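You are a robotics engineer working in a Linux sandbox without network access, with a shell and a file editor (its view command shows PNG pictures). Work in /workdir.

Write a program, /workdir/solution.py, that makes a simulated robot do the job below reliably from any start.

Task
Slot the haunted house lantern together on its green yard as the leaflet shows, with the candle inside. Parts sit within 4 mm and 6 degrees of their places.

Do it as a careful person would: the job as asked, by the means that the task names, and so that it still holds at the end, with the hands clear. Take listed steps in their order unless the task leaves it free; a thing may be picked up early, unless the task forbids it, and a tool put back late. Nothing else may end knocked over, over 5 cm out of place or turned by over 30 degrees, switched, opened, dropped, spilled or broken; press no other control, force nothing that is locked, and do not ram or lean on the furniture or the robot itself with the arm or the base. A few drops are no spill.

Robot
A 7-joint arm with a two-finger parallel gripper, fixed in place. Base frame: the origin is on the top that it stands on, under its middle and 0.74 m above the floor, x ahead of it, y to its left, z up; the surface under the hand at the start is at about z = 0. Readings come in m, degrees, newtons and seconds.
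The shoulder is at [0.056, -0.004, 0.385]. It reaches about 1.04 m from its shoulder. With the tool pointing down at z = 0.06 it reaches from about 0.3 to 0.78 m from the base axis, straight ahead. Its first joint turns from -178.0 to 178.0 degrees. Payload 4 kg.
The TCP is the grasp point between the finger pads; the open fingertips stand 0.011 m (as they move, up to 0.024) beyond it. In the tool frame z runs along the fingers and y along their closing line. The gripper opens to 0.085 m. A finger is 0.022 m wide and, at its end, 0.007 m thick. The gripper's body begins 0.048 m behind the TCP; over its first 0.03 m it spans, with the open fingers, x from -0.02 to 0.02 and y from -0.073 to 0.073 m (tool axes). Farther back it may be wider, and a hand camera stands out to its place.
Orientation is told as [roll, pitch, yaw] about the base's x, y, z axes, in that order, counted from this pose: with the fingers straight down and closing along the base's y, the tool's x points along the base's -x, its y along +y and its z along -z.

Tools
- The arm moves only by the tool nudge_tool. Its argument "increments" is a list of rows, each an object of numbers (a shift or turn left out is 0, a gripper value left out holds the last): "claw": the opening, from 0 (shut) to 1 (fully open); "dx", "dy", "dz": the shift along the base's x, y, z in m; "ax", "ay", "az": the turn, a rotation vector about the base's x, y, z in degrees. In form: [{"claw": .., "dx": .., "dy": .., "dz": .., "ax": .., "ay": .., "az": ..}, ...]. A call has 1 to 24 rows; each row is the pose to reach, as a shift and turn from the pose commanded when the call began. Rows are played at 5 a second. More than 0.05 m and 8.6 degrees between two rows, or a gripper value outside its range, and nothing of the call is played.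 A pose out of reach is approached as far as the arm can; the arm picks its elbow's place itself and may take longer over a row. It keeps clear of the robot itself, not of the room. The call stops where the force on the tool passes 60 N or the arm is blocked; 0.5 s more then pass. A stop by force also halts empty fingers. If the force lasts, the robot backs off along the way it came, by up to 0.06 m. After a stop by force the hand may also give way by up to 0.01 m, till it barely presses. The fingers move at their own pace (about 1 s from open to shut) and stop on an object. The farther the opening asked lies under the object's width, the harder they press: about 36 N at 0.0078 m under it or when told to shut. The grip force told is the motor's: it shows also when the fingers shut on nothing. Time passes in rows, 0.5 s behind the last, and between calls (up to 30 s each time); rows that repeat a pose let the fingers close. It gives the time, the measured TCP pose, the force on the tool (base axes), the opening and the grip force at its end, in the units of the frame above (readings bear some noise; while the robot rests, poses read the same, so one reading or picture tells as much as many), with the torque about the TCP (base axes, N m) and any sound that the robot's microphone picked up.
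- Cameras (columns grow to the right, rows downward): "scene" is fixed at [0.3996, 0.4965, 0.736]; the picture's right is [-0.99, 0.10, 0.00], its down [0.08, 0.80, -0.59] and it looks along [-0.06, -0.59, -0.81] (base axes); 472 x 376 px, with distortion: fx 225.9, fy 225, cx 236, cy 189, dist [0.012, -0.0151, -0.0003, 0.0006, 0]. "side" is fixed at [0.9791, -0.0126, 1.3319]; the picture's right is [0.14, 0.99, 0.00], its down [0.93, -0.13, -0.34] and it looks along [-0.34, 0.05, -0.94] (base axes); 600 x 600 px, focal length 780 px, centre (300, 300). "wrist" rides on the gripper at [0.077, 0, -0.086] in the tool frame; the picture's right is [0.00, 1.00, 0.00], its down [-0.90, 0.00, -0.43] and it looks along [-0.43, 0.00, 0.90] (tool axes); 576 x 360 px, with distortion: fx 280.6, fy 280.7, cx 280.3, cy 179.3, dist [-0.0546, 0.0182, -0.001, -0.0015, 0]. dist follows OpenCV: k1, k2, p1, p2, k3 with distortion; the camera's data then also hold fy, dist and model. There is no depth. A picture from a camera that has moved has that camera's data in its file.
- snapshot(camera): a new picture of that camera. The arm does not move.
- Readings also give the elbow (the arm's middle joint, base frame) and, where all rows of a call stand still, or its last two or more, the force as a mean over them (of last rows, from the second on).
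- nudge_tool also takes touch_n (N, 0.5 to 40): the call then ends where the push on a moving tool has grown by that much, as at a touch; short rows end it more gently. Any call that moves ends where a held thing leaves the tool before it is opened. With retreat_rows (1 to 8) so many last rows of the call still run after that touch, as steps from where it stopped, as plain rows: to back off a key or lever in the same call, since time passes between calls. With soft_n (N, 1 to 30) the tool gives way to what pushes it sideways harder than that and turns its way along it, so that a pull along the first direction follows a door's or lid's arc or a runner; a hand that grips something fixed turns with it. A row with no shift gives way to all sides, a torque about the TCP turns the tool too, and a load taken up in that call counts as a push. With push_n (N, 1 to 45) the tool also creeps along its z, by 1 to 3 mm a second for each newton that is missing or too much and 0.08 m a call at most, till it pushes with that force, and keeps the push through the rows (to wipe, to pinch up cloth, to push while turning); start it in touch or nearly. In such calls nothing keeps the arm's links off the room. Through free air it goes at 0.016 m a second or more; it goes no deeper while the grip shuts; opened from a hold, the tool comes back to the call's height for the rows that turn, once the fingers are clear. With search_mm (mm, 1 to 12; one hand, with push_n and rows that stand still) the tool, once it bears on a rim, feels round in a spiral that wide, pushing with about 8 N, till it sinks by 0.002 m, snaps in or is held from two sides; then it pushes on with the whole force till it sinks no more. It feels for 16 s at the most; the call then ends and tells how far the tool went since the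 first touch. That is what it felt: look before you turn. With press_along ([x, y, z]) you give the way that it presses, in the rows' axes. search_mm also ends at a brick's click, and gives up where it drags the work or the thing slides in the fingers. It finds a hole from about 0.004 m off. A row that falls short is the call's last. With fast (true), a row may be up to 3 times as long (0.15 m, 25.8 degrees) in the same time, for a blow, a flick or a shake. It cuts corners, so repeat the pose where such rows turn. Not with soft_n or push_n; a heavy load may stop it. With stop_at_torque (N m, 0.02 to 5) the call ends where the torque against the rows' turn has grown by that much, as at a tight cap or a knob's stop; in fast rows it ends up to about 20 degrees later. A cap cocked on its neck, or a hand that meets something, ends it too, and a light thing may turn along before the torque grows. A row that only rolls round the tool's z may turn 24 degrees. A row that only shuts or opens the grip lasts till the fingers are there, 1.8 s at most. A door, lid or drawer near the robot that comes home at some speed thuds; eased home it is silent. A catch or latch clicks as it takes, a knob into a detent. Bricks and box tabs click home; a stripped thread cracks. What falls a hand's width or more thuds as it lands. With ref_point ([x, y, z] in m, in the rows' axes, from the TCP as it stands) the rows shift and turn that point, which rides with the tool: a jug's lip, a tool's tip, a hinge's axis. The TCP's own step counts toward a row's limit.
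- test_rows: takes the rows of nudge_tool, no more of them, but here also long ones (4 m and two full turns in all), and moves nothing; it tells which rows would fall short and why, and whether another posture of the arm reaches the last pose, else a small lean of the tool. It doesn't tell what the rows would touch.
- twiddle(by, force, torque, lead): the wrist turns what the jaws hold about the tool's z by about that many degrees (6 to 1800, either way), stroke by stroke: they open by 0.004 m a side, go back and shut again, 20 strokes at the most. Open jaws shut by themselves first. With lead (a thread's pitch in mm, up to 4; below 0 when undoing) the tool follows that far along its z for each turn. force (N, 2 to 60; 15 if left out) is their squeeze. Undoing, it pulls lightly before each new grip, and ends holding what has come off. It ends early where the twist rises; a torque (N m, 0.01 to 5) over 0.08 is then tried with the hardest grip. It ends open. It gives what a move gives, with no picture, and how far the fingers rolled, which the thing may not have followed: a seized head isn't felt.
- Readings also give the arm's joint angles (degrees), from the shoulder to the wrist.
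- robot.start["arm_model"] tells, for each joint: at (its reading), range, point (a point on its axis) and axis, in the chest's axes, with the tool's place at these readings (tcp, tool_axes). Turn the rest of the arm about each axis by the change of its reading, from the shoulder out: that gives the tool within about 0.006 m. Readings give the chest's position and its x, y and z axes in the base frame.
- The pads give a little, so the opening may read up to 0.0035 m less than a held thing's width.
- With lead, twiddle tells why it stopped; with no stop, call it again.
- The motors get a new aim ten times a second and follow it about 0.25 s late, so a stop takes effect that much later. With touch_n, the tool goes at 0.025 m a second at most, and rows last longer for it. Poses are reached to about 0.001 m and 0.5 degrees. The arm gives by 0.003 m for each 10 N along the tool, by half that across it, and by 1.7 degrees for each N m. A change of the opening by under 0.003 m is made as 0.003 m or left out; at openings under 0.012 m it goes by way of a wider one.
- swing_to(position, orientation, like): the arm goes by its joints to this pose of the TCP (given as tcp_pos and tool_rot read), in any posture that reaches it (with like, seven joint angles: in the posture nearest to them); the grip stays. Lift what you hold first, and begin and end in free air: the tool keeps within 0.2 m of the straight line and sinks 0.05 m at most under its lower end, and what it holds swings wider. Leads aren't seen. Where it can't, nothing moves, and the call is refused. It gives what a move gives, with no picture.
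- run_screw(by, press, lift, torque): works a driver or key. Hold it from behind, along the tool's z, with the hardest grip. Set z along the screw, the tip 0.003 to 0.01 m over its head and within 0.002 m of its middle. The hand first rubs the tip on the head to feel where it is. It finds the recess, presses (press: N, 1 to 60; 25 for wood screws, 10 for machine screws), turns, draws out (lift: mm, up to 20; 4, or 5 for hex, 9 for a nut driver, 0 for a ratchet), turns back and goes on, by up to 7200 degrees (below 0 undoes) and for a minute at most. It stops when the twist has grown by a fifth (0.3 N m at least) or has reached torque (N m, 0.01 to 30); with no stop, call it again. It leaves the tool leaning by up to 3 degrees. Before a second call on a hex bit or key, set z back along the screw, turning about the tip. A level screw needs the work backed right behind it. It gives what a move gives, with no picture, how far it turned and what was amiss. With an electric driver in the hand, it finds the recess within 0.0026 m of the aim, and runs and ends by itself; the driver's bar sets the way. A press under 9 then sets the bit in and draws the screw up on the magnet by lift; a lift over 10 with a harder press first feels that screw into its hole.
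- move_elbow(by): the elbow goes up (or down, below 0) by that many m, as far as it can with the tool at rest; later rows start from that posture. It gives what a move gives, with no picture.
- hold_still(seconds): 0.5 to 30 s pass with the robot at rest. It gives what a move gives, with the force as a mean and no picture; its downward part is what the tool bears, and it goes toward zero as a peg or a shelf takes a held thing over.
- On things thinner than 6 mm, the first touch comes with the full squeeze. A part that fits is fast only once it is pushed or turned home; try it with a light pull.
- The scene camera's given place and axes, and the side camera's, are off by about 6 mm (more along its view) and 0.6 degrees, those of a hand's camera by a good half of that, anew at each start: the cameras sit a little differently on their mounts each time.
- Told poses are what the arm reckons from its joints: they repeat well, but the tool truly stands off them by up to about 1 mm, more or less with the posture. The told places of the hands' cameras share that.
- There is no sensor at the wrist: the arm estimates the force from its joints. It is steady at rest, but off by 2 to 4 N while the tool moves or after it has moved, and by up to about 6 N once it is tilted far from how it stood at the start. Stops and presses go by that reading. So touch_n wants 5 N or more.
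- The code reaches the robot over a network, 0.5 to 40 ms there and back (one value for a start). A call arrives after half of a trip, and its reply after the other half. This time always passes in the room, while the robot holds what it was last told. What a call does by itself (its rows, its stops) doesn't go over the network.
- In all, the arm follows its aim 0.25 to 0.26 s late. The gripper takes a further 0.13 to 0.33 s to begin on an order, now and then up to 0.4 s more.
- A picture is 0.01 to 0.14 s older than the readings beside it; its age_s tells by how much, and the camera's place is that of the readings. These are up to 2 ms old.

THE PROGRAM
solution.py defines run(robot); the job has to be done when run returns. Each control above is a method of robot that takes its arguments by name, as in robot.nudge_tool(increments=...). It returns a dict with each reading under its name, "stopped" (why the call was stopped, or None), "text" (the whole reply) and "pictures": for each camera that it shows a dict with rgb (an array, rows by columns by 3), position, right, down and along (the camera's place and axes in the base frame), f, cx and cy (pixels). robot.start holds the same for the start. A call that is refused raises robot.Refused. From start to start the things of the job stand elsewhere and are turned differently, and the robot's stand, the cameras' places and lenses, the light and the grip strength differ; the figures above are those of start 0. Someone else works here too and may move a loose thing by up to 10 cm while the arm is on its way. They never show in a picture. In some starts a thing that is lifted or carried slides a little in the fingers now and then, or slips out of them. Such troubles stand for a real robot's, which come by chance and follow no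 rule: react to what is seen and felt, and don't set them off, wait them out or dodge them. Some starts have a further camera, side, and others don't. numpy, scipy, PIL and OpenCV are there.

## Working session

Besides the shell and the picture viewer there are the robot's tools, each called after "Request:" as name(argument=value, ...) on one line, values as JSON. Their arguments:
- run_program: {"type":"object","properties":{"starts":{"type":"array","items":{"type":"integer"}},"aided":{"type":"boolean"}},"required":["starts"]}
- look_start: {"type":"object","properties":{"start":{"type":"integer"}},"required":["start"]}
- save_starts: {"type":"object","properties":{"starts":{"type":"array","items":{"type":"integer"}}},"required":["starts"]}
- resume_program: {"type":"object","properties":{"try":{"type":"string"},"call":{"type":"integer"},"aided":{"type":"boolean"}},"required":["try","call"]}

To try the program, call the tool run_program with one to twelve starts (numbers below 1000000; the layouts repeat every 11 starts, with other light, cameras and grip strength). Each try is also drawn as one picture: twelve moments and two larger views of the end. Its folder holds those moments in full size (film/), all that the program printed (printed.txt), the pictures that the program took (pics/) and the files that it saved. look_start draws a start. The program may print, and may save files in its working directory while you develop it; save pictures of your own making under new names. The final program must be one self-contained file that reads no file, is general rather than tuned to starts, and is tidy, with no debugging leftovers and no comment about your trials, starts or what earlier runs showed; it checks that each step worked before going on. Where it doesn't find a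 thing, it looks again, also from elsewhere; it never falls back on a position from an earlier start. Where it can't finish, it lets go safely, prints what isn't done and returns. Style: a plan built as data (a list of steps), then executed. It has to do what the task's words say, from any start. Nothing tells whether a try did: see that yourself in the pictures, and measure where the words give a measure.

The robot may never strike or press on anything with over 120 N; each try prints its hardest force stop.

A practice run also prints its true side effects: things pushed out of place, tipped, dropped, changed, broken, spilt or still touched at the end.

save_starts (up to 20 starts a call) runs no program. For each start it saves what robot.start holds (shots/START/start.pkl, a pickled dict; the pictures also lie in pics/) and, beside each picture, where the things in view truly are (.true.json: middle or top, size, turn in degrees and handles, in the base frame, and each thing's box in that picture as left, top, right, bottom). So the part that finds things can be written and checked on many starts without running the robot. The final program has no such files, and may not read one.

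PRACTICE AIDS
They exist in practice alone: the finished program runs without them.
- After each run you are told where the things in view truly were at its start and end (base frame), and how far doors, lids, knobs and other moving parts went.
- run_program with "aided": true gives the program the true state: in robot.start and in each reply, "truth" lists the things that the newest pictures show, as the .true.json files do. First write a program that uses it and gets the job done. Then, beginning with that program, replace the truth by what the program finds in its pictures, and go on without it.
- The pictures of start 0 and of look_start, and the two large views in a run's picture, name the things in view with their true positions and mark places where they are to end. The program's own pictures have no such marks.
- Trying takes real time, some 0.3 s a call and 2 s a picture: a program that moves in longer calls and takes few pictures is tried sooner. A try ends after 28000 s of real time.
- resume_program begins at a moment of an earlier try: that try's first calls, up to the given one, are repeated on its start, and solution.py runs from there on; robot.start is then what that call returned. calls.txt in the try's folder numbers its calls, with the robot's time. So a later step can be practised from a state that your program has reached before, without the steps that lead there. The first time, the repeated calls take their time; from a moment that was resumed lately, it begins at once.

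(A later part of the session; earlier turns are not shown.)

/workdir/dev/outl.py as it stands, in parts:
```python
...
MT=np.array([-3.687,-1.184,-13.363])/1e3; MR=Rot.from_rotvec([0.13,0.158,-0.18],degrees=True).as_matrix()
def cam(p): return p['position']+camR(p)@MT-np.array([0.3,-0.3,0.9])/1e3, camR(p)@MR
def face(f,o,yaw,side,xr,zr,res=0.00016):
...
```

View /workdir/v/s.png

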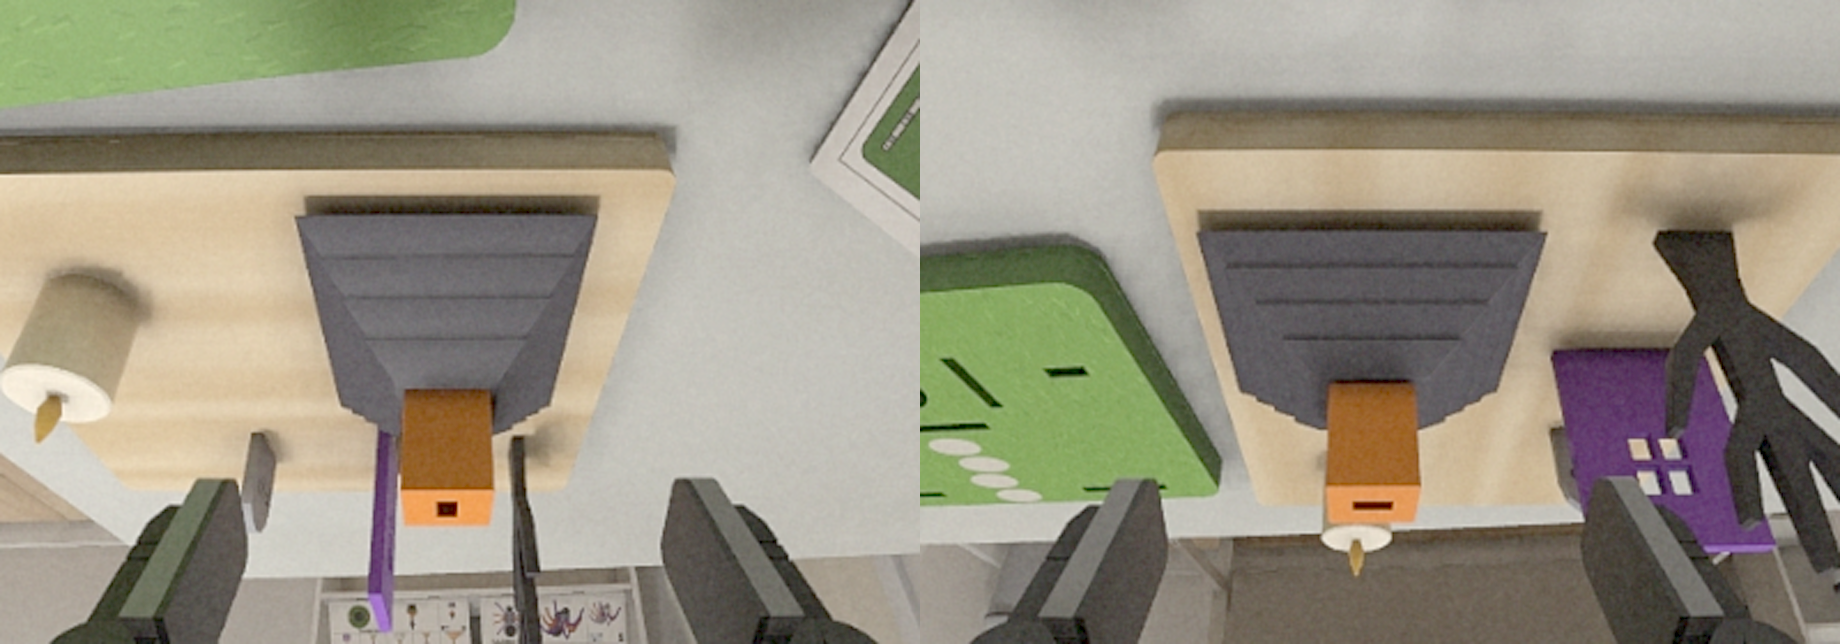

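```bash
mkdir -p /workdir/src; cd /workdir/src; cat > p1_shapes.py <<'EOF'
"""Slots the haunted house lantern together on its yard, in the order of the leaflet.

All lengths are in millimetres and all angles in degrees; poses are 4 x 4 matrices.
Things are found by fitting the kit's shapes to the edges in the hand camera's pictures.
"""
import functools
import itertools
from collections import namedtuple

import cv2
import numpy as np
from scipy.spatial.transform import Rotation


# ---------------------------------------------------------------- poses

def at(x=0.0, y=0.0, z=0.0, yaw=0.0):
    pose = turned(0, 0, yaw)
    pose[:3, 3] = x, y, z
    return pose


def turned(ax=0.0, ay=0.0, az=0.0):
    pose = np.eye(4)
    pose[:3, :3] = Rotation.from_rotvec([ax, ay, az], degrees=True).as_matrix()
    return pose


def twisted(twist):
    """The pose for a shift (first three numbers) and a rotation vector (last three)."""
    return at(*twist[:3]) @ turned(*twist[3:])


def twist_of(pose):
    return np.r_[pose[:3, 3], Rotation.from_matrix(pose[:3, :3]).as_rotvec(degrees=True)]


def carry(pose, points):
    return np.asarray(points, float) @ pose[:3, :3].T + pose[:3, 3]


def heading(pose):
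    """The turn about the vertical, read off the y axis."""
    return np.degrees(np.arctan2(-pose[0, 1], pose[1, 1]))


def wrapped(angle, period=360.0):
    return (angle + period / 2) % period - period / 2


def unit(vectors):
    return vectors / np.maximum(np.linalg.norm(vectors, axis=-1, keepdims=True), 1e-9)


def norm(vector):
    return float(np.linalg.norm(vector))


inv = np.linalg.inv
DOWN = turned(0, 180, 0)


# ---------------------------------------------------------------- shapes

def rectangle(x, y, width, height):
    return np.array([(-1, -1), (1, -1), (1, 1), (-1, 1)]) * (width / 2, height / 2) + (x, y)


def arc(x, y, rx, ry, first=0, last=345, count=24):
    angles = np.radians(np.linspace(first, last, count))
    return np.c_[x + rx * np.cos(angles), y + ry * np.sin(angles)]


def rounded(width, height, radius):
    corners = rectangle(0, 0, width - 2 * radius, height - 2 * radius)
    return np.vstack([arc(x, y, radius, radius, 180 + 90 * i, 270 + 90 * i, 4) for i, (x, y) in enumerate(corners)])


def arch(x, half, foot, spring):
    return np.vstack([[(x - half, foot), (x + half, foot)], arc(x, spring, half, half, 0, 180, 7)])


def mirrored(half):
    """A whole outline from its right half, given from the bottom to the top."""
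    return np.array(half + [(-x, z) for x, z in half[::-1] if x], float)


class Solid:
    """An outline with holes, drawn out from low to high along one axis and shrinking to taper at the top."""
    GRAIN, RIM = 0.25, 30.0

    def __init__(self, colour, outline, low, high, holes=(), marks=(), axis="z", taper=(1, 1)):
        self.colour, self.low, self.high, self.taper = colour, low, high, np.array(taper, float)
        self.loops = [np.array(outline, float)] + [np.array(hole, float)[::-1] for hole in holes]
        self.marks = [np.array(mark, float) for mark in marks]
        self.frame = {"z": np.eye(4), "y": turned(90, 0, 0), "x": turned(0, 0, 90) @ turned(90, 0, 0)}[axis]
        self.corner = self.loops[0].min(0) - self.RIM
        ends = carry(self.frame, [np.r_[self.loops[0].min(0), low], np.r_[self.loops[0].max(0), high]])
        self.box = np.array([ends.min(0), ends.max(0)])

    @functools.cached_property
    def field(self):
        width, height = ((self.loops[0].max(0) + self.RIM - self.corner) / self.GRAIN).astype(int) + 1
        mask = np.zeros((height, width), np.uint8)
        cv2.fillPoly(mask, [np.round((loop - self.corner) / self.GRAIN).astype(np.int32) for loop in self.loops], 1)
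        outside, inside = (cv2.distanceTransform(m, cv2.DIST_L2, 5) for m in (1 - mask, mask))
        return (outside - np.maximum(inside - 1, 0)) * self.GRAIN

    def scale(self, level):
        share = np.clip((np.asarray(level) - self.low) / (self.high - self.low), 0, 1)
        return 1 + share[..., None] * (self.taper - 1)

    def distance(self, points):
        """How far the points are from the solid, roughly; below zero inside it."""
        local = points @ self.frame[:3, :3]
        scale = self.scale(local[..., 2])
        cell = (local[..., :2] / scale - self.corner) / self.GRAIN
        near = np.clip(np.round(cell), 0, np.array(self.field.shape[::-1]) - 1).astype(int)
        beyond = np.maximum(np.linalg.norm(cell - near, axis=-1) - 1, 0) * self.GRAIN
        across = (self.field[near[..., 1], near[..., 0]] + beyond) * scale.min(-1) * (1 if self.taper[0] == 1 else 0.7)
        along = np.maximum(self.low - local[..., 2], local[..., 2] - self.high)
        return np.where((across > 0) & (along > 0), np.hypot(across, along), np.maximum(across, along))

    def lifted(self, loop, level):
        return np.c_[loop * self.scale(level), np.full(len(loop), level)]

    def edges(self, spacing):
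        """Rows of point, direction and the normals of the two faces that meet there."""
        up, lines = np.array([0.0, 0.0, 1.0]), []
        for loop in self.loops:
            foot, head = self.lifted(loop, self.low), self.lifted(loop, self.high)
            sides = unit(np.cross(np.roll(foot, -1, 0) - foot, head - foot))
            for i in range(len(loop)):
                after = (i + 1) % len(loop)
                lines += [(foot[i], foot[after], sides[i], -up), (head[i], head[after], sides[i], up)]
                if np.cross(sides[i - 1], sides[i])[2] > 0:
                    lines.append((foot[i], head[i], sides[i - 1], sides[i]))
        for mark in self.marks:
            ring = np.c_[mark, np.full(len(mark), self.high)]
            lines += [(a, b, up, up) for a, b in zip(ring, np.roll(ring, -1, 0))]
        rows = []
        for a, b, one, other in lines:
            count = max(int(round(norm(b - a) / spacing)), 2 if norm(b - a) > 5.5 else 1)
            rows += [(a + (b - a) * (i + 1) / (count + 1), unit(b - a), one, other) for i in range(count)]
        return np.array(rows) @ self.frame[:3, :3].T

    def skin(self, spacing):
        """Points all over the surface."""
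        low, high = self.loops[0].min(0), self.loops[0].max(0)
        grid = np.array(list(itertools.product(*(np.arange(a + min(spacing, b - a) / 2, b, spacing)
                                                 for a, b in zip(low, high)))))
        cell = np.round((grid - self.corner) / self.GRAIN).astype(int)
        grid = grid[self.field[cell[:, 1], cell[:, 0]] < 0]
        rim = np.vstack([np.linspace(a, b, int(norm(b - a) / spacing) + 1, endpoint=False)
                         for a, b in zip(self.loops[0], np.roll(self.loops[0], -1, 0))])
        levels = np.linspace(self.low, self.high, int((self.high - self.low) / spacing) + 2)
        points = [self.lifted(grid, self.low), self.lifted(grid, self.high)] + [self.lifted(rim, z) for z in levels]
        return carry(self.frame, np.vstack(points))


class Shape:
    """A rigid thing made of solids."""

    def __init__(self, solids, spacing=2.5):
        self.solids, self.spacing = solids, spacing
        boxes = np.vstack([solid.box for solid in solids])
        self.box = np.array([boxes.min(0), boxes.max(0)])

    @functools.cached_property
    def edges(self):
        return np.vstack([solid.edges(self.spacing) for solid in self.solids])

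    @functools.cached_property
    def skin(self):
        return np.vstack([solid.skin(7.0) for solid in self.solids])

    def distance(self, points):
        return np.min([solid.distance(points) for solid in self.solids], 0)

    def hides(self, eye, points, margin=-0.4):
        """Which of the points the shape hides from the eye, both given in the shape's frame."""
        hidden, rays = np.zeros(len(points), bool), points - eye
        rays = np.where(np.abs(rays) < 1e-6, 1e-6, rays)
        for solid in self.solids:
            ends = (solid.box[:, None] + np.array([-margin, margin])[:, None, None] - eye) / rays
            enter, leave = np.maximum(ends.min(0).max(1), 0), np.minimum(ends.max(0).min(1), 1)
            hit = np.flatnonzero((enter < leave) & ~hidden)
            if len(hit):
                shares = np.linspace(enter[hit], leave[hit], 18)[1:-1]
                hidden[hit] = (solid.distance(eye + shares[..., None] * rays[hit]) < margin).any(0)
        return hidden


def block(colour, xs, ys, zs):
    return Solid(colour, rectangle(np.mean(xs), np.mean(ys), xs[1] - xs[0], ys[1] - ys[0]), *zs)


def fingertip(opening):
    """How far the fingertips stand beyond the TCP."""
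    return float(np.sqrt(57 ** 2 - (opening / 2 - 5.5) ** 2)) - 33


@functools.cache
def hand_shape(opening):
    """The gripper in the tool frame, for a whole number of millimetres between the pads."""
    half, tip, share = opening / 2, fingertip(opening), opening / 85
    linkage = [(half + 1, tip - 40), (7, -56), (7, -96), (42, -96), (62 + 9 * share, -76 - 17 * share),
               (62 + 9 * share, -64 - 16 * share), (half + 31, tip - 43), (half + 15, tip - 36)]
    solids = [block("black", (-20, 20), (-30, 30), (-105, -49)),
              Solid("black", arc(0, 0, 38, 38, 0, 330, 12), -170, -104),
              Solid("white", arc(0, 0, 46, 46, 0, 330, 12), -260, -170),
              block("black", (-55, -30), (-17, 17), (-121, -85))]
    for side in (1, -1):
        solids += [block("black", (-11, 11), sorted((side * half, side * (half + 7))), (tip - 38, tip)),
                   block("black", (-9, 9), sorted((side * (half + 7), side * (half + 14))), (tip - 40, tip - 5)),
                   Solid("black", [(side * y, z) for y, z in linkage[::side]], -17, 17, axis="x")]
    return Shape(solids)


CAMERA_HOUSING = Shape([block("black", (63, 99), (-22, 22), (-117, -82)),
                        block("black", (37, 63), (-6, 6), (-127, -105)),
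                        block("white", (37, 83), (-45, 45), (-168, -137))])

EOF
cat > p2_kit.py <<'EOF'

# ---------------------------------------------------------------- the kit

THICK, TAB, PLAY = 6.0, 15.0, 0.7

# shape: in a frame whose origin lies on the face that the part rests on when it is seated
# sink: how far it reaches below that face; grip: the height at which the pads take it; width: between the pads
Kind = namedtuple("Kind", "shape sink grip width flat")


def plate(colour, outline, tab, grip, holes=()):
    solids = [Solid(colour, outline, -THICK / 2, THICK / 2, holes, axis="y"),
              Solid("wood", mirrored([(tab / 2 - 1.2, -TAB), (tab / 2, 1.2 - TAB), (tab / 2, 0)]),
                    -THICK / 2, THICK / 2, axis="y")]
    return Kind(Shape(solids), TAB, grip, THICK, True)


def slot(x, y, tab, yaw=0):
    return rectangle(x, y, *(tab + PLAY, THICK + PLAY)[::-1 if yaw else 1])


KINDS = {
    "round-window wall": plate("purple", rectangle(0, 42.5, 96, 85), 60, 75, [arc(0, 52, 14, 14)]),
    "door wall": plate("purple", rectangle(0, 42.5, 96, 85), 60, 75,
                       [arch(0, 11, 7, 39), arch(-29, 8, 45, 67), arch(29, 8, 45, 67)]),
    "narrow wall": plate("purple", rectangle(0, 42.5, 64, 85), 40, 75,
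                         [rectangle(x, z, 9.5, 12) for x in (-6.25, 6.25) for z in (45, 60)]),
    "bat": plate("black", mirrored([(8.5, 0), (6, 15), (13, 22), (20, 17), (26, 26), (36, 22), (32, 38), (20, 45),
                                    (13, 35), (7, 34), (5.5, 44), (2.5, 39)]), 12, 30),
    "tree": plate("black", mirrored([(12, 0), (7, 25), (7.5, 32), (22, 48), (29, 74), (25, 76), (16, 55), (6.5, 45),
                                     (5.5, 66), (14.5, 81), (17, 101), (13.5, 102), (9, 86), (4, 77), (2, 113),
                                     (0, 114)]), 18, 85),
    "gravestone": plate("grey", arch(0, 17, 0, 29), 24, 30),
    "fence": plate("white", mirrored([(39, 0), (39, 7), (36, 7), (36, 20), (39, 20), (39, 26), (36, 26), (36, 34),
                                      (31.5, 43), (27, 34), (27, 26), (15, 26), (15, 34), (10.5, 43), (6, 34),
                                      (6, 26)]), 50, 28, [rectangle(x, 13.5, 12, 13) for x in (-21, 0, 21)]),
    "candle": Kind(Shape([Solid("cream", arc(0, 0, 18, 18, 0, 352.5, 48), -12, 32),
                          Solid("flame", arc(0, 0, 3, 3, 0, 315, 8), 32, 48, taper=(0.3, 0.3))]), 12, 24, 36, False),
    "roof": Kind(Shape([Solid("black", rectangle(0, 0, 82, 64), -8, 0),
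                        Solid("black", rectangle(0, 0, 112, 94), 0, 40, taper=(0.25, 0.3)),
                        Solid("orange", rectangle(0, 0, 28, 28), 40, 72, marks=[slot(0, 0, 12)])]), 8, 63, 28, False),
}
CHIMNEY_TOP = 72.0

YARD_TOP, BOARD_TOP, WALL_HEIGHT = 22.0, 20.0, 85.0
YARD_SLOTS = [(0, 71, 60), (0, -1, 60), (-45, 35, 40, 90), (45, 35, 40, 90), (92, 40, 18), (-94, 50, 24),
              (-88, -15, 24), (-70, -78, 50), (70, -78, 50)]
YARD_STONES = [arc(x, y, 14, 9) for x, y in ((0, -20), (4, -41), (-2, -62), (1, -83))]
YARD = Shape([Solid("green", rounded(250, 190, 11), -YARD_TOP, 0,
                    marks=[slot(*s) for s in YARD_SLOTS] + [arc(0, 35, 18.6, 18.6, 0, 350, 36)] + YARD_STONES)], 4.0)

# How the kit comes: the kind, place and tab of what each board holds.
PACKING = {
    "parts board": [("round-window wall", 54.5, 96.5, 60), ("narrow wall", -60.5, 96.5, 40),
                    ("door wall", 54.5, 32.5, 60), ("fence", -60.5, 32.5, 50), ("bat", 54.5, -31.5, 12),
                    ("gravestone", -60.5, -31.5, 24), ("fence", 54.5, -95.5, 50)],
    "fittings board": [("tree", 59.3, 96.5, 18), ("narrow wall", 59.3, 30.5, 40), ("gravestone", 59.3, -34.5, 24),
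                       ("candle", -55.3, -74.5, None), ("roof", -50.7, 60.3, None)],
}
BOARDS = {name: Shape([Solid("wood", rounded(229, 259, 6), -BOARD_TOP, 0,
                             marks=[slot(x, y, tab) for _, x, y, tab in items if tab])], 4.0)
          for name, items in PACKING.items()}

# The leaflet's steps: which kind of part goes onto what, and where.
Step = namedtuple("Step", "number kind onto x y z yaw needs")
PLAN = [
    Step(2, "candle", "yard", 0, 35, 0, 0, ()),
    Step(3, "round-window wall", "yard", 0, 71, 0, 0, ()),
    Step(4, "narrow wall", "yard", -45, 35, 0, 90, ()),
    Step(4, "narrow wall", "yard", 45, 35, 0, 90, ()),
    Step(5, "door wall", "yard", 0, -1, 0, 0, ()),
    Step(6, "roof", "yard", 0, 35, WALL_HEIGHT, 0, (2, 3, 4, 5)),
    Step(7, "bat", "roof", 0, 0, CHIMNEY_TOP, 0, (6,)),
    Step(8, "tree", "yard", 92, 40, 0, 0, ()),
    Step(9, "gravestone", "yard", -94, 50, 0, 0, ()),
    Step(9, "gravestone", "yard", -88, -15, 0, 0, ()),
    Step(10, "fence", "yard", -70, -78, 0, 0, ()),
    Step(10, "fence", "yard", 70, -78, 0, 0, ()),
]


class Body:
    """A thing in the room. Its place is told relative to what it rides on, if anything."""

    def __init__(self, name, shape, local=None, parent=None):
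        self.name, self.shape, self.local, self.parent = name, shape, local, parent

    @property
    def known(self):
        return self.local is not None and (self.parent is None or self.parent.known)

    @property
    def pose(self):
        return self.local if self.parent is None else self.parent.pose @ self.local

    @pose.setter
    def pose(self, pose):
        self.local = pose if self.parent is None else inv(self.parent.pose) @ pose

    def ride(self, parent):
        pose, self.parent = self.pose, parent
        self.pose = pose

    def rides_on(self, other):
        return self is other or (self.parent is not None and self.parent.rides_on(other))

EOF
cat > p3_vision.py <<'EOF'

# ---------------------------------------------------------------- pictures

DIRECTIONS = 8
Outline = namedtuple("Outline", "points pixels normals lines")


def told_pose(picture):
    pose = np.eye(4)
    pose[:3, :3] = Rotation.from_matrix(np.array([picture[k] for k in ("right", "down", "along")]).T).as_matrix()
    pose[:3, 3] = 1000 * np.asarray(picture["position"])
    return pose


def sample(image, pixels, how=cv2.INTER_LINEAR):
    """The image's values at a two-dimensional array of pixels; zero outside it."""
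    return cv2.remap(image, np.ascontiguousarray(pixels, np.float32), None, how)


def ramp(value, low, high):
    return np.clip((value - low) / (high - low), 0, 1)


class View:
    """A picture with the camera that took it and, for the hand camera, the hand that stands in it."""

    def __init__(self, picture, mount=None, tool=None, opening=0):
        self.focal = np.array([picture["f"], picture.get("fy", picture["f"])])
        self.centre = np.array([picture["cx"], picture["cy"]])
        self.lens = np.asarray(picture.get("dist", np.zeros(5)), float)
        self.mount, self.tool, self.told = mount, tool, told_pose(picture)
        self.hand = None if tool is None else Body("hand", hand_shape(int(round(opening))), tool)
        rgb = np.asarray(picture["rgb"], np.float32)[..., :3]
        self.size = np.array(rgb.shape[1::-1])
        self.rgb = self.balanced(rgb)
        channels = self.rgb @ np.float32([[0.33, 0.7, -0.35], [0.34, -0.7, -0.35], [0.33, 0.0, 0.7]])
        smooth = cv2.GaussianBlur(channels, (0, 0), 0.6)
        self.slope = [cv2.Scharr(smooth, cv2.CV_32F, *order, scale=1 / 32) for order in ((1, 0), (0, 1))]
        self.grain = max(float(np.percentile(np.linalg.norm(self.slope[0], axis=2), 40)), 0.3)

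    @staticmethod
    def balanced(rgb):
        """The picture with its greys made neutral and of a set brightness."""
        flat, gain = cv2.blur(rgb, (5, 5))[::4, ::4].reshape(-1, 3), np.ones(3)
        flat = flat[flat.mean(1) > 0.3 * np.percentile(flat.mean(1), 90)]
        level = np.percentile(flat.mean(1), 80)
        for spread in (0.25, 0.12):
            greys = flat[np.ptp(flat * gain, axis=1) < spread * (flat * gain).max(1)]
            if len(greys) > 200:
                gain = np.median(greys, 0).mean() / np.median(greys, 0)
        return (rgb * gain * 120 / max(level, 10)).astype(np.float32)

    @property
    def camera(self):
        return self.told if self.tool is None else self.tool @ self.mount.pose

    def project(self, points):
        local = carry(inv(self.camera), points)
        x, y = np.moveaxis(np.clip(local[..., :2] / np.maximum(local[..., 2:], 1e-3), -1.6, 1.6), -1, 0)
        k1, k2, p1, p2, k3 = self.lens
        r2 = x * x + y * y
        gain = 1 + r2 * (k1 + r2 * (k2 + r2 * k3))
        bent = [x * gain + 2 * p1 * x * y + p2 * (r2 + 2 * x * x), y * gain + p1 * (r2 + 2 * y * y) + 2 * p2 * x * y]
        return np.where(local[..., 2:] > 5, np.stack(bent, -1) * self.focal + self.centre, -99)

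    def shows(self, points, bodies=(), fingers=1.5):
        """Which points lie in the picture, hidden neither by the hand nor by the bodies."""
        pixels, eye = self.project(points), self.camera[:3, 3]
        seen = ((pixels > 4) & (pixels < self.size - 5)).all(1)
        for body, margin in [(body, -0.4) for body in bodies] + ([(self.hand, fingers)] if self.hand else []):
            back = inv(body.pose)
            seen[seen] = ~body.shape.hides(carry(back, eye), carry(back, points[seen]), margin)
        return seen

    def outline(self, group, bodies, fingers=1.5):
        """The points on the group's edges that this picture should show."""
        rows = np.vstack([body.shape.edges @ body.pose[:3, :3].T + np.outer([1, 0, 0, 0], body.pose[:3, 3])
                          for body in group])
        rays = unit(self.camera[:3, 3] - rows[:, 0])
        one, other = ((rows[:, i] * rays).sum(1) for i in (2, 3))
        bend = (rows[:, 2] * rows[:, 3]).sum(1)
        crease = (np.minimum(one, other) > 0.2) & ((bend < 0.6) | (bend > 0.99999))
        rows = rows[((one * other < 0) | crease) & (np.abs((rows[:, 1] * rays).sum(1)) < 0.985)]
        rows = rows[self.shows(rows[:, 0], bodies, fingers)]
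        pixels = self.project(rows[:, 0])
        along = unit(self.project(rows[:, 0] + 0.2 * rows[:, 1]) - pixels)
        return Outline(rows[:, 0], pixels, along[:, ::-1] * (1, -1), rows[:, 1])

    def rates(self, points, frame):
        """How the points' pixels move for each part of a twist of the frame that they ride on."""
        steps = [frame @ twisted(0.05 * axis) @ inv(frame) for axis in np.eye(6)]
        return np.stack([self.project(carry(step, points)) - self.project(points) for step in steps], -1) / 0.05

    def strength(self, contrast):
        return ramp(contrast, 1.6 * self.grain, 3 * self.grain + 3)

    @functools.cached_property
    def edge_maps(self):
        """For each direction of a normal, how surely each pixel lies on such an edge."""
        maps = []
        for angle in np.arange(DIRECTIONS) * np.pi / DIRECTIONS:
            c, s = np.float32(np.cos(angle)), np.float32(np.sin(angle))
            across = np.linalg.norm(c * self.slope[0] + s * self.slope[1], axis=2)
            along = np.linalg.norm(c * self.slope[1] - s * self.slope[0], axis=2)
            peak = across / np.maximum(cv2.dilate(across, np.ones((3, 3), np.uint8)), 1e-3)
            maps.append(self.strength(across - 0.7 * along) * ramp(peak, 0.45, 0.95))
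        return np.array(maps, np.float32)

    def measure(self, pixels, normals, reach):
        """For each pixel the offset, along its normal, of the likeliest edge within reach, and its strength."""
        steps = np.arange(-reach - 0.5, reach + 0.51, 0.25)
        spots = pixels[:, None] + normals[:, None] * steps[:, None]
        gx, gy = (sample(slope, spots, cv2.INTER_CUBIC) for slope in self.slope)
        nx, ny = normals.T[..., None, None]
        across, along = np.linalg.norm(gx * nx + gy * ny, axis=2), np.linalg.norm(gy * nx - gx * ny, axis=2)
        before, middle, after = across[:, :-4], across[:, 2:-2], across[:, 4:]
        peaks = (middle >= across[:, 1:-3]) & (middle >= across[:, 3:-1]) & (middle > np.maximum(before, after))
        contrast = np.where(peaks, np.maximum(middle - 0.7 * along[:, 2:-2], 0), 0)
        best = (np.sqrt(contrast) / (1 + (steps[2:-2] / reach) ** 2)).argmax(1)
        a, b, c, found = (values[np.arange(len(best)), best] for values in (before, middle, after, contrast))
        fine = np.clip(0.25 * (c - a) / np.maximum(2 * b - a - c, 1e-3), -0.25, 0.25)
        return steps[2:-2][best] + fine, self.strength(found)

    def support(self, group, bodies, fingers=1.5):
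        """The share of the group's outline that the picture bears out, and the number of points tried."""
        line = self.outline(group, bodies, fingers)
        if not len(line.points):
            return 0.0, 0
        offsets, strength = self.measure(line.pixels, line.normals, 1.5)
        return float(np.mean((strength > 0.25) & (np.abs(offsets) < 1.1))), len(offsets)


# ---------------------------------------------------------------- fitting shapes to pictures

def riders(body, bodies):
    return [other for other in bodies if other.rides_on(body)]


def direction_bins(normals):
    return np.round(np.arctan2(normals[..., 1], normals[..., 0]) / np.pi * DIRECTIONS).astype(int) % DIRECTIONS


def align(view, body, bodies, spans, pivot=np.eye(4), fingers=1.5):
    """Moves the body to its best match among the twists within the spans, tried about the pivot."""
    line = view.outline(riders(body, bodies), bodies, fingers)
    if len(line.points) < 8:
        return
    pick = np.unique(np.linspace(0, len(line.points) - 1, 400).astype(int))
    rates, bins = view.rates(line.points[pick], body.pose @ pivot), direction_bins(line.normals[pick])
    speed = np.sqrt(np.mean(np.einsum("ni,nik->nk", line.normals[pick], rates) ** 2, 0))
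    counts = np.where(np.array(spans) > 0, np.maximum(np.ceil(np.array(spans) * speed / 1.2), 1), 0)
    while np.prod(2 * counts + 1) > 20000:
        counts[counts.argmax()] -= 1
    grid = np.array(list(itertools.product(*(np.linspace(-s, s, 2 * int(n) + 1) for s, n in zip(spans, counts)))))
    scores = []
    for twists in np.array_split(grid, len(grid) // 2000 + 1):
        spots = np.round(line.pixels[pick] + np.einsum("nik,gk->gni", rates, twists)).astype(int)
        spots = np.clip(spots, 0, view.size - 1)
        scores.append(view.edge_maps[bins, spots[..., 1], spots[..., 0]].mean(1))
    cost = 0.02 * ((grid / np.maximum(spans, 1e-6)) ** 2).sum(1)
    body.pose = body.pose @ pivot @ twisted(grid[(np.concatenate(scores) - cost).argmax()]) @ inv(pivot)


def refine(views, body, bodies, leeway, prior=None, pivot=np.eye(4), fingers=1.5, mount=None,
           reaches=(3, 2, 1.5, 1.5)):
    """Fits the body's pose to the edges in the views, and the camera's mount with it if one is given.

    The leeway says how far each part of a twist about the pivot may be expected to stray from the prior pose.
    """
    prior = body.pose if prior is None else prior
    stiffness = 1 / np.r_[leeway, [10, 10, 20, 1, 1, 1] if mount else [1e-4] * 6] ** 2
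    first_mount = mount.pose if mount else None
    for reach in reaches:
        rates, offsets, weights = [np.zeros((0, 12))], [np.zeros(0)], [np.zeros(0)]
        for view in views:
            line = view.outline(riders(body, bodies), bodies, fingers)
            if not len(line.points):
                continue
            moves = [view.rates(line.points, body.pose @ pivot), -view.rates(line.points, view.camera)]
            offset, strength = view.measure(line.pixels, line.normals, reach)
            rates.append(np.einsum("ni,nik->nk", line.normals, np.concatenate(moves, -1)))
            offsets.append(offset)
            weights.append(strength)
        rates, offsets, weights = np.vstack(rates), np.concatenate(offsets), np.concatenate(weights)
        strayed = np.r_[twist_of(inv(prior @ pivot) @ body.pose @ pivot),
                        twist_of(inv(first_mount) @ mount.pose) if mount else np.zeros(6)]
        step = np.zeros(12)
        for scale in reach * np.array([0.7, 0.5, 0.35, 0.25]):
            weight = weights / (1 + ((offsets - rates @ step) / scale) ** 2) / 0.6 ** 2
            step = np.linalg.solve((rates.T * weight) @ rates + np.diag(stiffness),
                                   rates.T @ (weight * offsets) - stiffness * strayed)
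        body.pose = body.pose @ pivot @ twisted(step[:6]) @ inv(pivot)
        if mount:
            mount.pose = mount.pose @ twisted(step[6:])

EOF
cat > /workdir/dev/lib.py <<'EOF'
import glob,pickle,sys,os,json,time
for _f in sorted(glob.glob('/workdir/src/p*.py')): exec(compile(open(_f).read(),_f,'exec'))
np.set_printoptions(suppress=True,linewidth=200,precision=2)
def load(pat): return [pickle.load(open(f,'rb')) for f in sorted(glob.glob(pat))]
def toolof(a):
    T=np.eye(4); T[:3,:3]=Rotation.from_euler('xyz',a['tool_rot'],degrees=True).as_matrix(); T=T@DOWN; T[:3,3]=1000*np.array(a['tcp_pos']); return T
def mkview(s,mount): return View(s['pic'],mount,toolof(s['arm']),1000*s['arm']['gripper_width'])
def draw(view,group,bodies,k=3,crop=None,fingers=1.5,gamma=0.7):
    im=cv2.resize(np.clip((np.maximum(view.rgb,0)/200)**gamma*255,0,255).astype(np.uint8),None,fx=k,fy=k,interpolation=cv2.INTER_CUBIC)
    L=view.outline(group,bodies,fingers)
    if len(L.points):
        o,s=view.measure(L.pixels,L.normals,1.5)
        for p,oo,ss in zip(L.pixels,o,s):
            c=(0,255,255) if ss>0.25 and abs(oo)<0.5 else (255,255,0) if ss>0.25 and abs(oo)<1.1 else (255,0,0)
            q=(p+0.5)*k-0.5; cv2.circle(im,(int(round(q[0])),int(round(q[1]))),1,c,-1)
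    if crop: im=im[crop[1]*k:crop[3]*k,crop[0]*k:crop[2]*k]
    return im
def save(n,im): cv2.imwrite('/workdir/v/'+n+'.png',im[...,::-1])
def tile(ims,n):
    h=max(i.shape[0] for i in ims); w=max(i.shape[1] for i in ims)
    ims=[np.pad(i,((0,h-i.shape[0]),(0,w-i.shape[1]),(0,0))) for i in ims]
    while len(ims)%n: ims.append(ims[0]*0)
    return np.vstack([np.hstack(ims[i:i+n]) for i in range(0,len(ims),n)])
EOF
cat > /workdir/dev/t1.py <<'EOF'
from lib import *
S=load('../runs/003_start1/snap_*.pkl')
mount=Body('mount',None,inv(toolof(S[0]['arm']))@told_pose(S[0]['pic'])@at(-3,-1,-12))
V=[mkview(s,mount) for s in S]
yard=Body('yard',YARD,at(523,14,22,45)); bodies=[yard]
bs=[Body('parts board',BOARDS['parts board'],at(344,-181,20,48.2)),Body('fittings board',BOARDS['fittings board'],at(711,207,20,39.3))]
for b in bs:
    bodies.append(b)
    for k,x,y,tab in PACKING[b.name]: bodies.append(Body(k,KINDS[k].shape,at(x,y,0 if tab else KINDS[k].sink),b))
t=time.time()
refine(V[:8],yard,bodies,[20,20,1,.3,.3,10],mount=mount,reaches=(5,3,2,1.5,1.5)); print(time.time()-t)
print(twist_of(yard.pose),twist_of(mount.pose),[round(v.grain,2) for v in V])
for b,vs in zip(bs,(V[8:15],V[15:])):
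    refine(vs,b,bodies,[20,20,1,.3,.3,10]); print(twist_of(b.pose))
    for v in vs:
        p=b.pose; b.pose=p@at(5,-7,0,3); t=time.time(); align(v,b,bodies,[10,10,0,0,0,5]); refine([v],b,bodies,[20,20,.5,.1,.1,10]); print('  ',twist_of(inv(p)@b.pose),v.support(riders(b,bodies),bodies),round(time.time()-t,2)); b.pose=p
    for c in riders(b,bodies)[1:]:
        p=c.pose; refine(vs,c,bodies,[5,5,2,.1,.1,2]); print(c.name,twist_of(inv(p)@c.pose),[round(v.support([c],bodies)[0],2) for v in vs]); c.pose=p
pickle.dump((mount.pose,yard.pose,[b.pose for b in bs]),open('s1.pkl','wb'))
save('s',tile([draw(V[i],bodies,bodies,3,c) for i,c in ((1,(100,30,420,300)),(12,(150,50,420,320)),(15,(150,40,420,290)),(18,(140,50,420,300)))],2))
EOF
cd /workdir/dev; python3 t1.py
```

```text
1.273362159729004
[523.64  14.49  22.37   0.02  -0.05  45.31] [ 81.9   -4.01 -93.48 -20.   -19.75  88.07] [0.71, 0.81, 0.76, 0.66, 0.66, 0.73, 0.78, 0.64, 0.72, 0.8, 0.77, 0.76, 0.74, 0.8, 0.8, 0.72, 0.73, 0.66, 0.73]
[ 344.51 -181.07   20.12   -0.07    0.02   48.41]
   [-0.15  0.3   0.86  0.18  0.07 -0.03] (0.8104809763101221, 1393) 0.57
   [-0.06 -0.4   0.07  0.01  0.07 -0.05] (0.8092715231788079, 1510) 0.55
   [ 0.29 -0.05  0.26  0.12  0.04 -0.05] (0.8755417956656347, 1615) 0.6
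   [0.03 0.01 0.39 0.03 0.07 0.06] (0.8923933209647495, 1617) 0.59
   [ 0.09 -0.29  0.15  0.02 -0.08 -0.05] (0.9163558870538092, 1877) 0.62
   [0.08 0.06 0.29 0.02 0.03 0.06] (0.8298291721419185, 1522) 0.61
   [-0.57  0.13  0.1  -0.03 -0.01  0.04] (0.8663003663003663, 1638) 0.62
round-window wall [ 0.02  0.09 -0.16 -0.   -0.    0.05] [0.9, 0.97, 0.89, 0.98, 0.97, 0.96, 0.98]
narrow wall [-0.07  0.14 -0.32 -0.03  0.   -0.15] [0.84, 0.62, 0.87, 0.93, 0.93, 0.9, 0.9]
door wall [ 0.08 -0.05 -0.06 -0.06 -0.05 -0.02] [0.77, 0.92, 0.89, 0.91, 0.96, 0.81, 0.85]
fence [-0.1  -0.05 -0.21  0.02 -0.05  0.1 ] [0.63, 0.82, 0.65, 0.75, 0.87, 0.74, 0.74]
bat [ 0.34 -0.07 -0.41 -0.06 -0.02 -0.06] [0.74, 0.96, 0.91, 0.94, 0.77, 0.91, 0.8]
gravestone [-0.01  0.02 -0.46  0.03  0.   -0.24] [1.0, 0.98, 1.0, 1.0, 0.99, 0.96, 1.0]
fence [ 0.11 -0.26 -0.42 -0.02 -0.06 -0.  ] [0.74, 0.72, 0.85, 0.82, 0.79, 0.75, 0.71]
[711.36 207.84  20.13  -0.12   0.12  39.64]
   [ 0.17  0.89  0.8   0.2  -0.02 -0.03] (0.8599852616064849, 1357) 0.62
   [ 0.03 -0.28  0.45  0.04 -0.02  0.04] (0.8223214285714285, 1120) 0.54
   [-0.24 -0.13  0.58  0.   -0.01  0.02] (0.8130990415335463, 1252) 0.57
   [-1.32 -0.11  0.76  0.11 -0.09 -0.11] (0.8110047846889952, 1254) 0.6
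tree [ 0.24  0.07 -0.35 -0.02 -0.14  0.43] [0.8, 0.76, 0.74, 0.8]
narrow wall [ 0.29 -0.08  0.03  0.01 -0.02  0.2 ] [0.9, 0.83, 0.87, 0.81]
gravestone [ 0.56 -0.19 -0.34  0.03  0.    0.24] [0.95, 1.0, 0.98, 1.0]
candle [-0.13 -0.5  -3.23  0.04 -0.   -0.09] [0.82, 0.78, 0.9, 0.73]
roof [ 0.09  0.   -0.35  0.06 -0.14  0.11] [0.86, 0.74, 0.72, 0.77]
```

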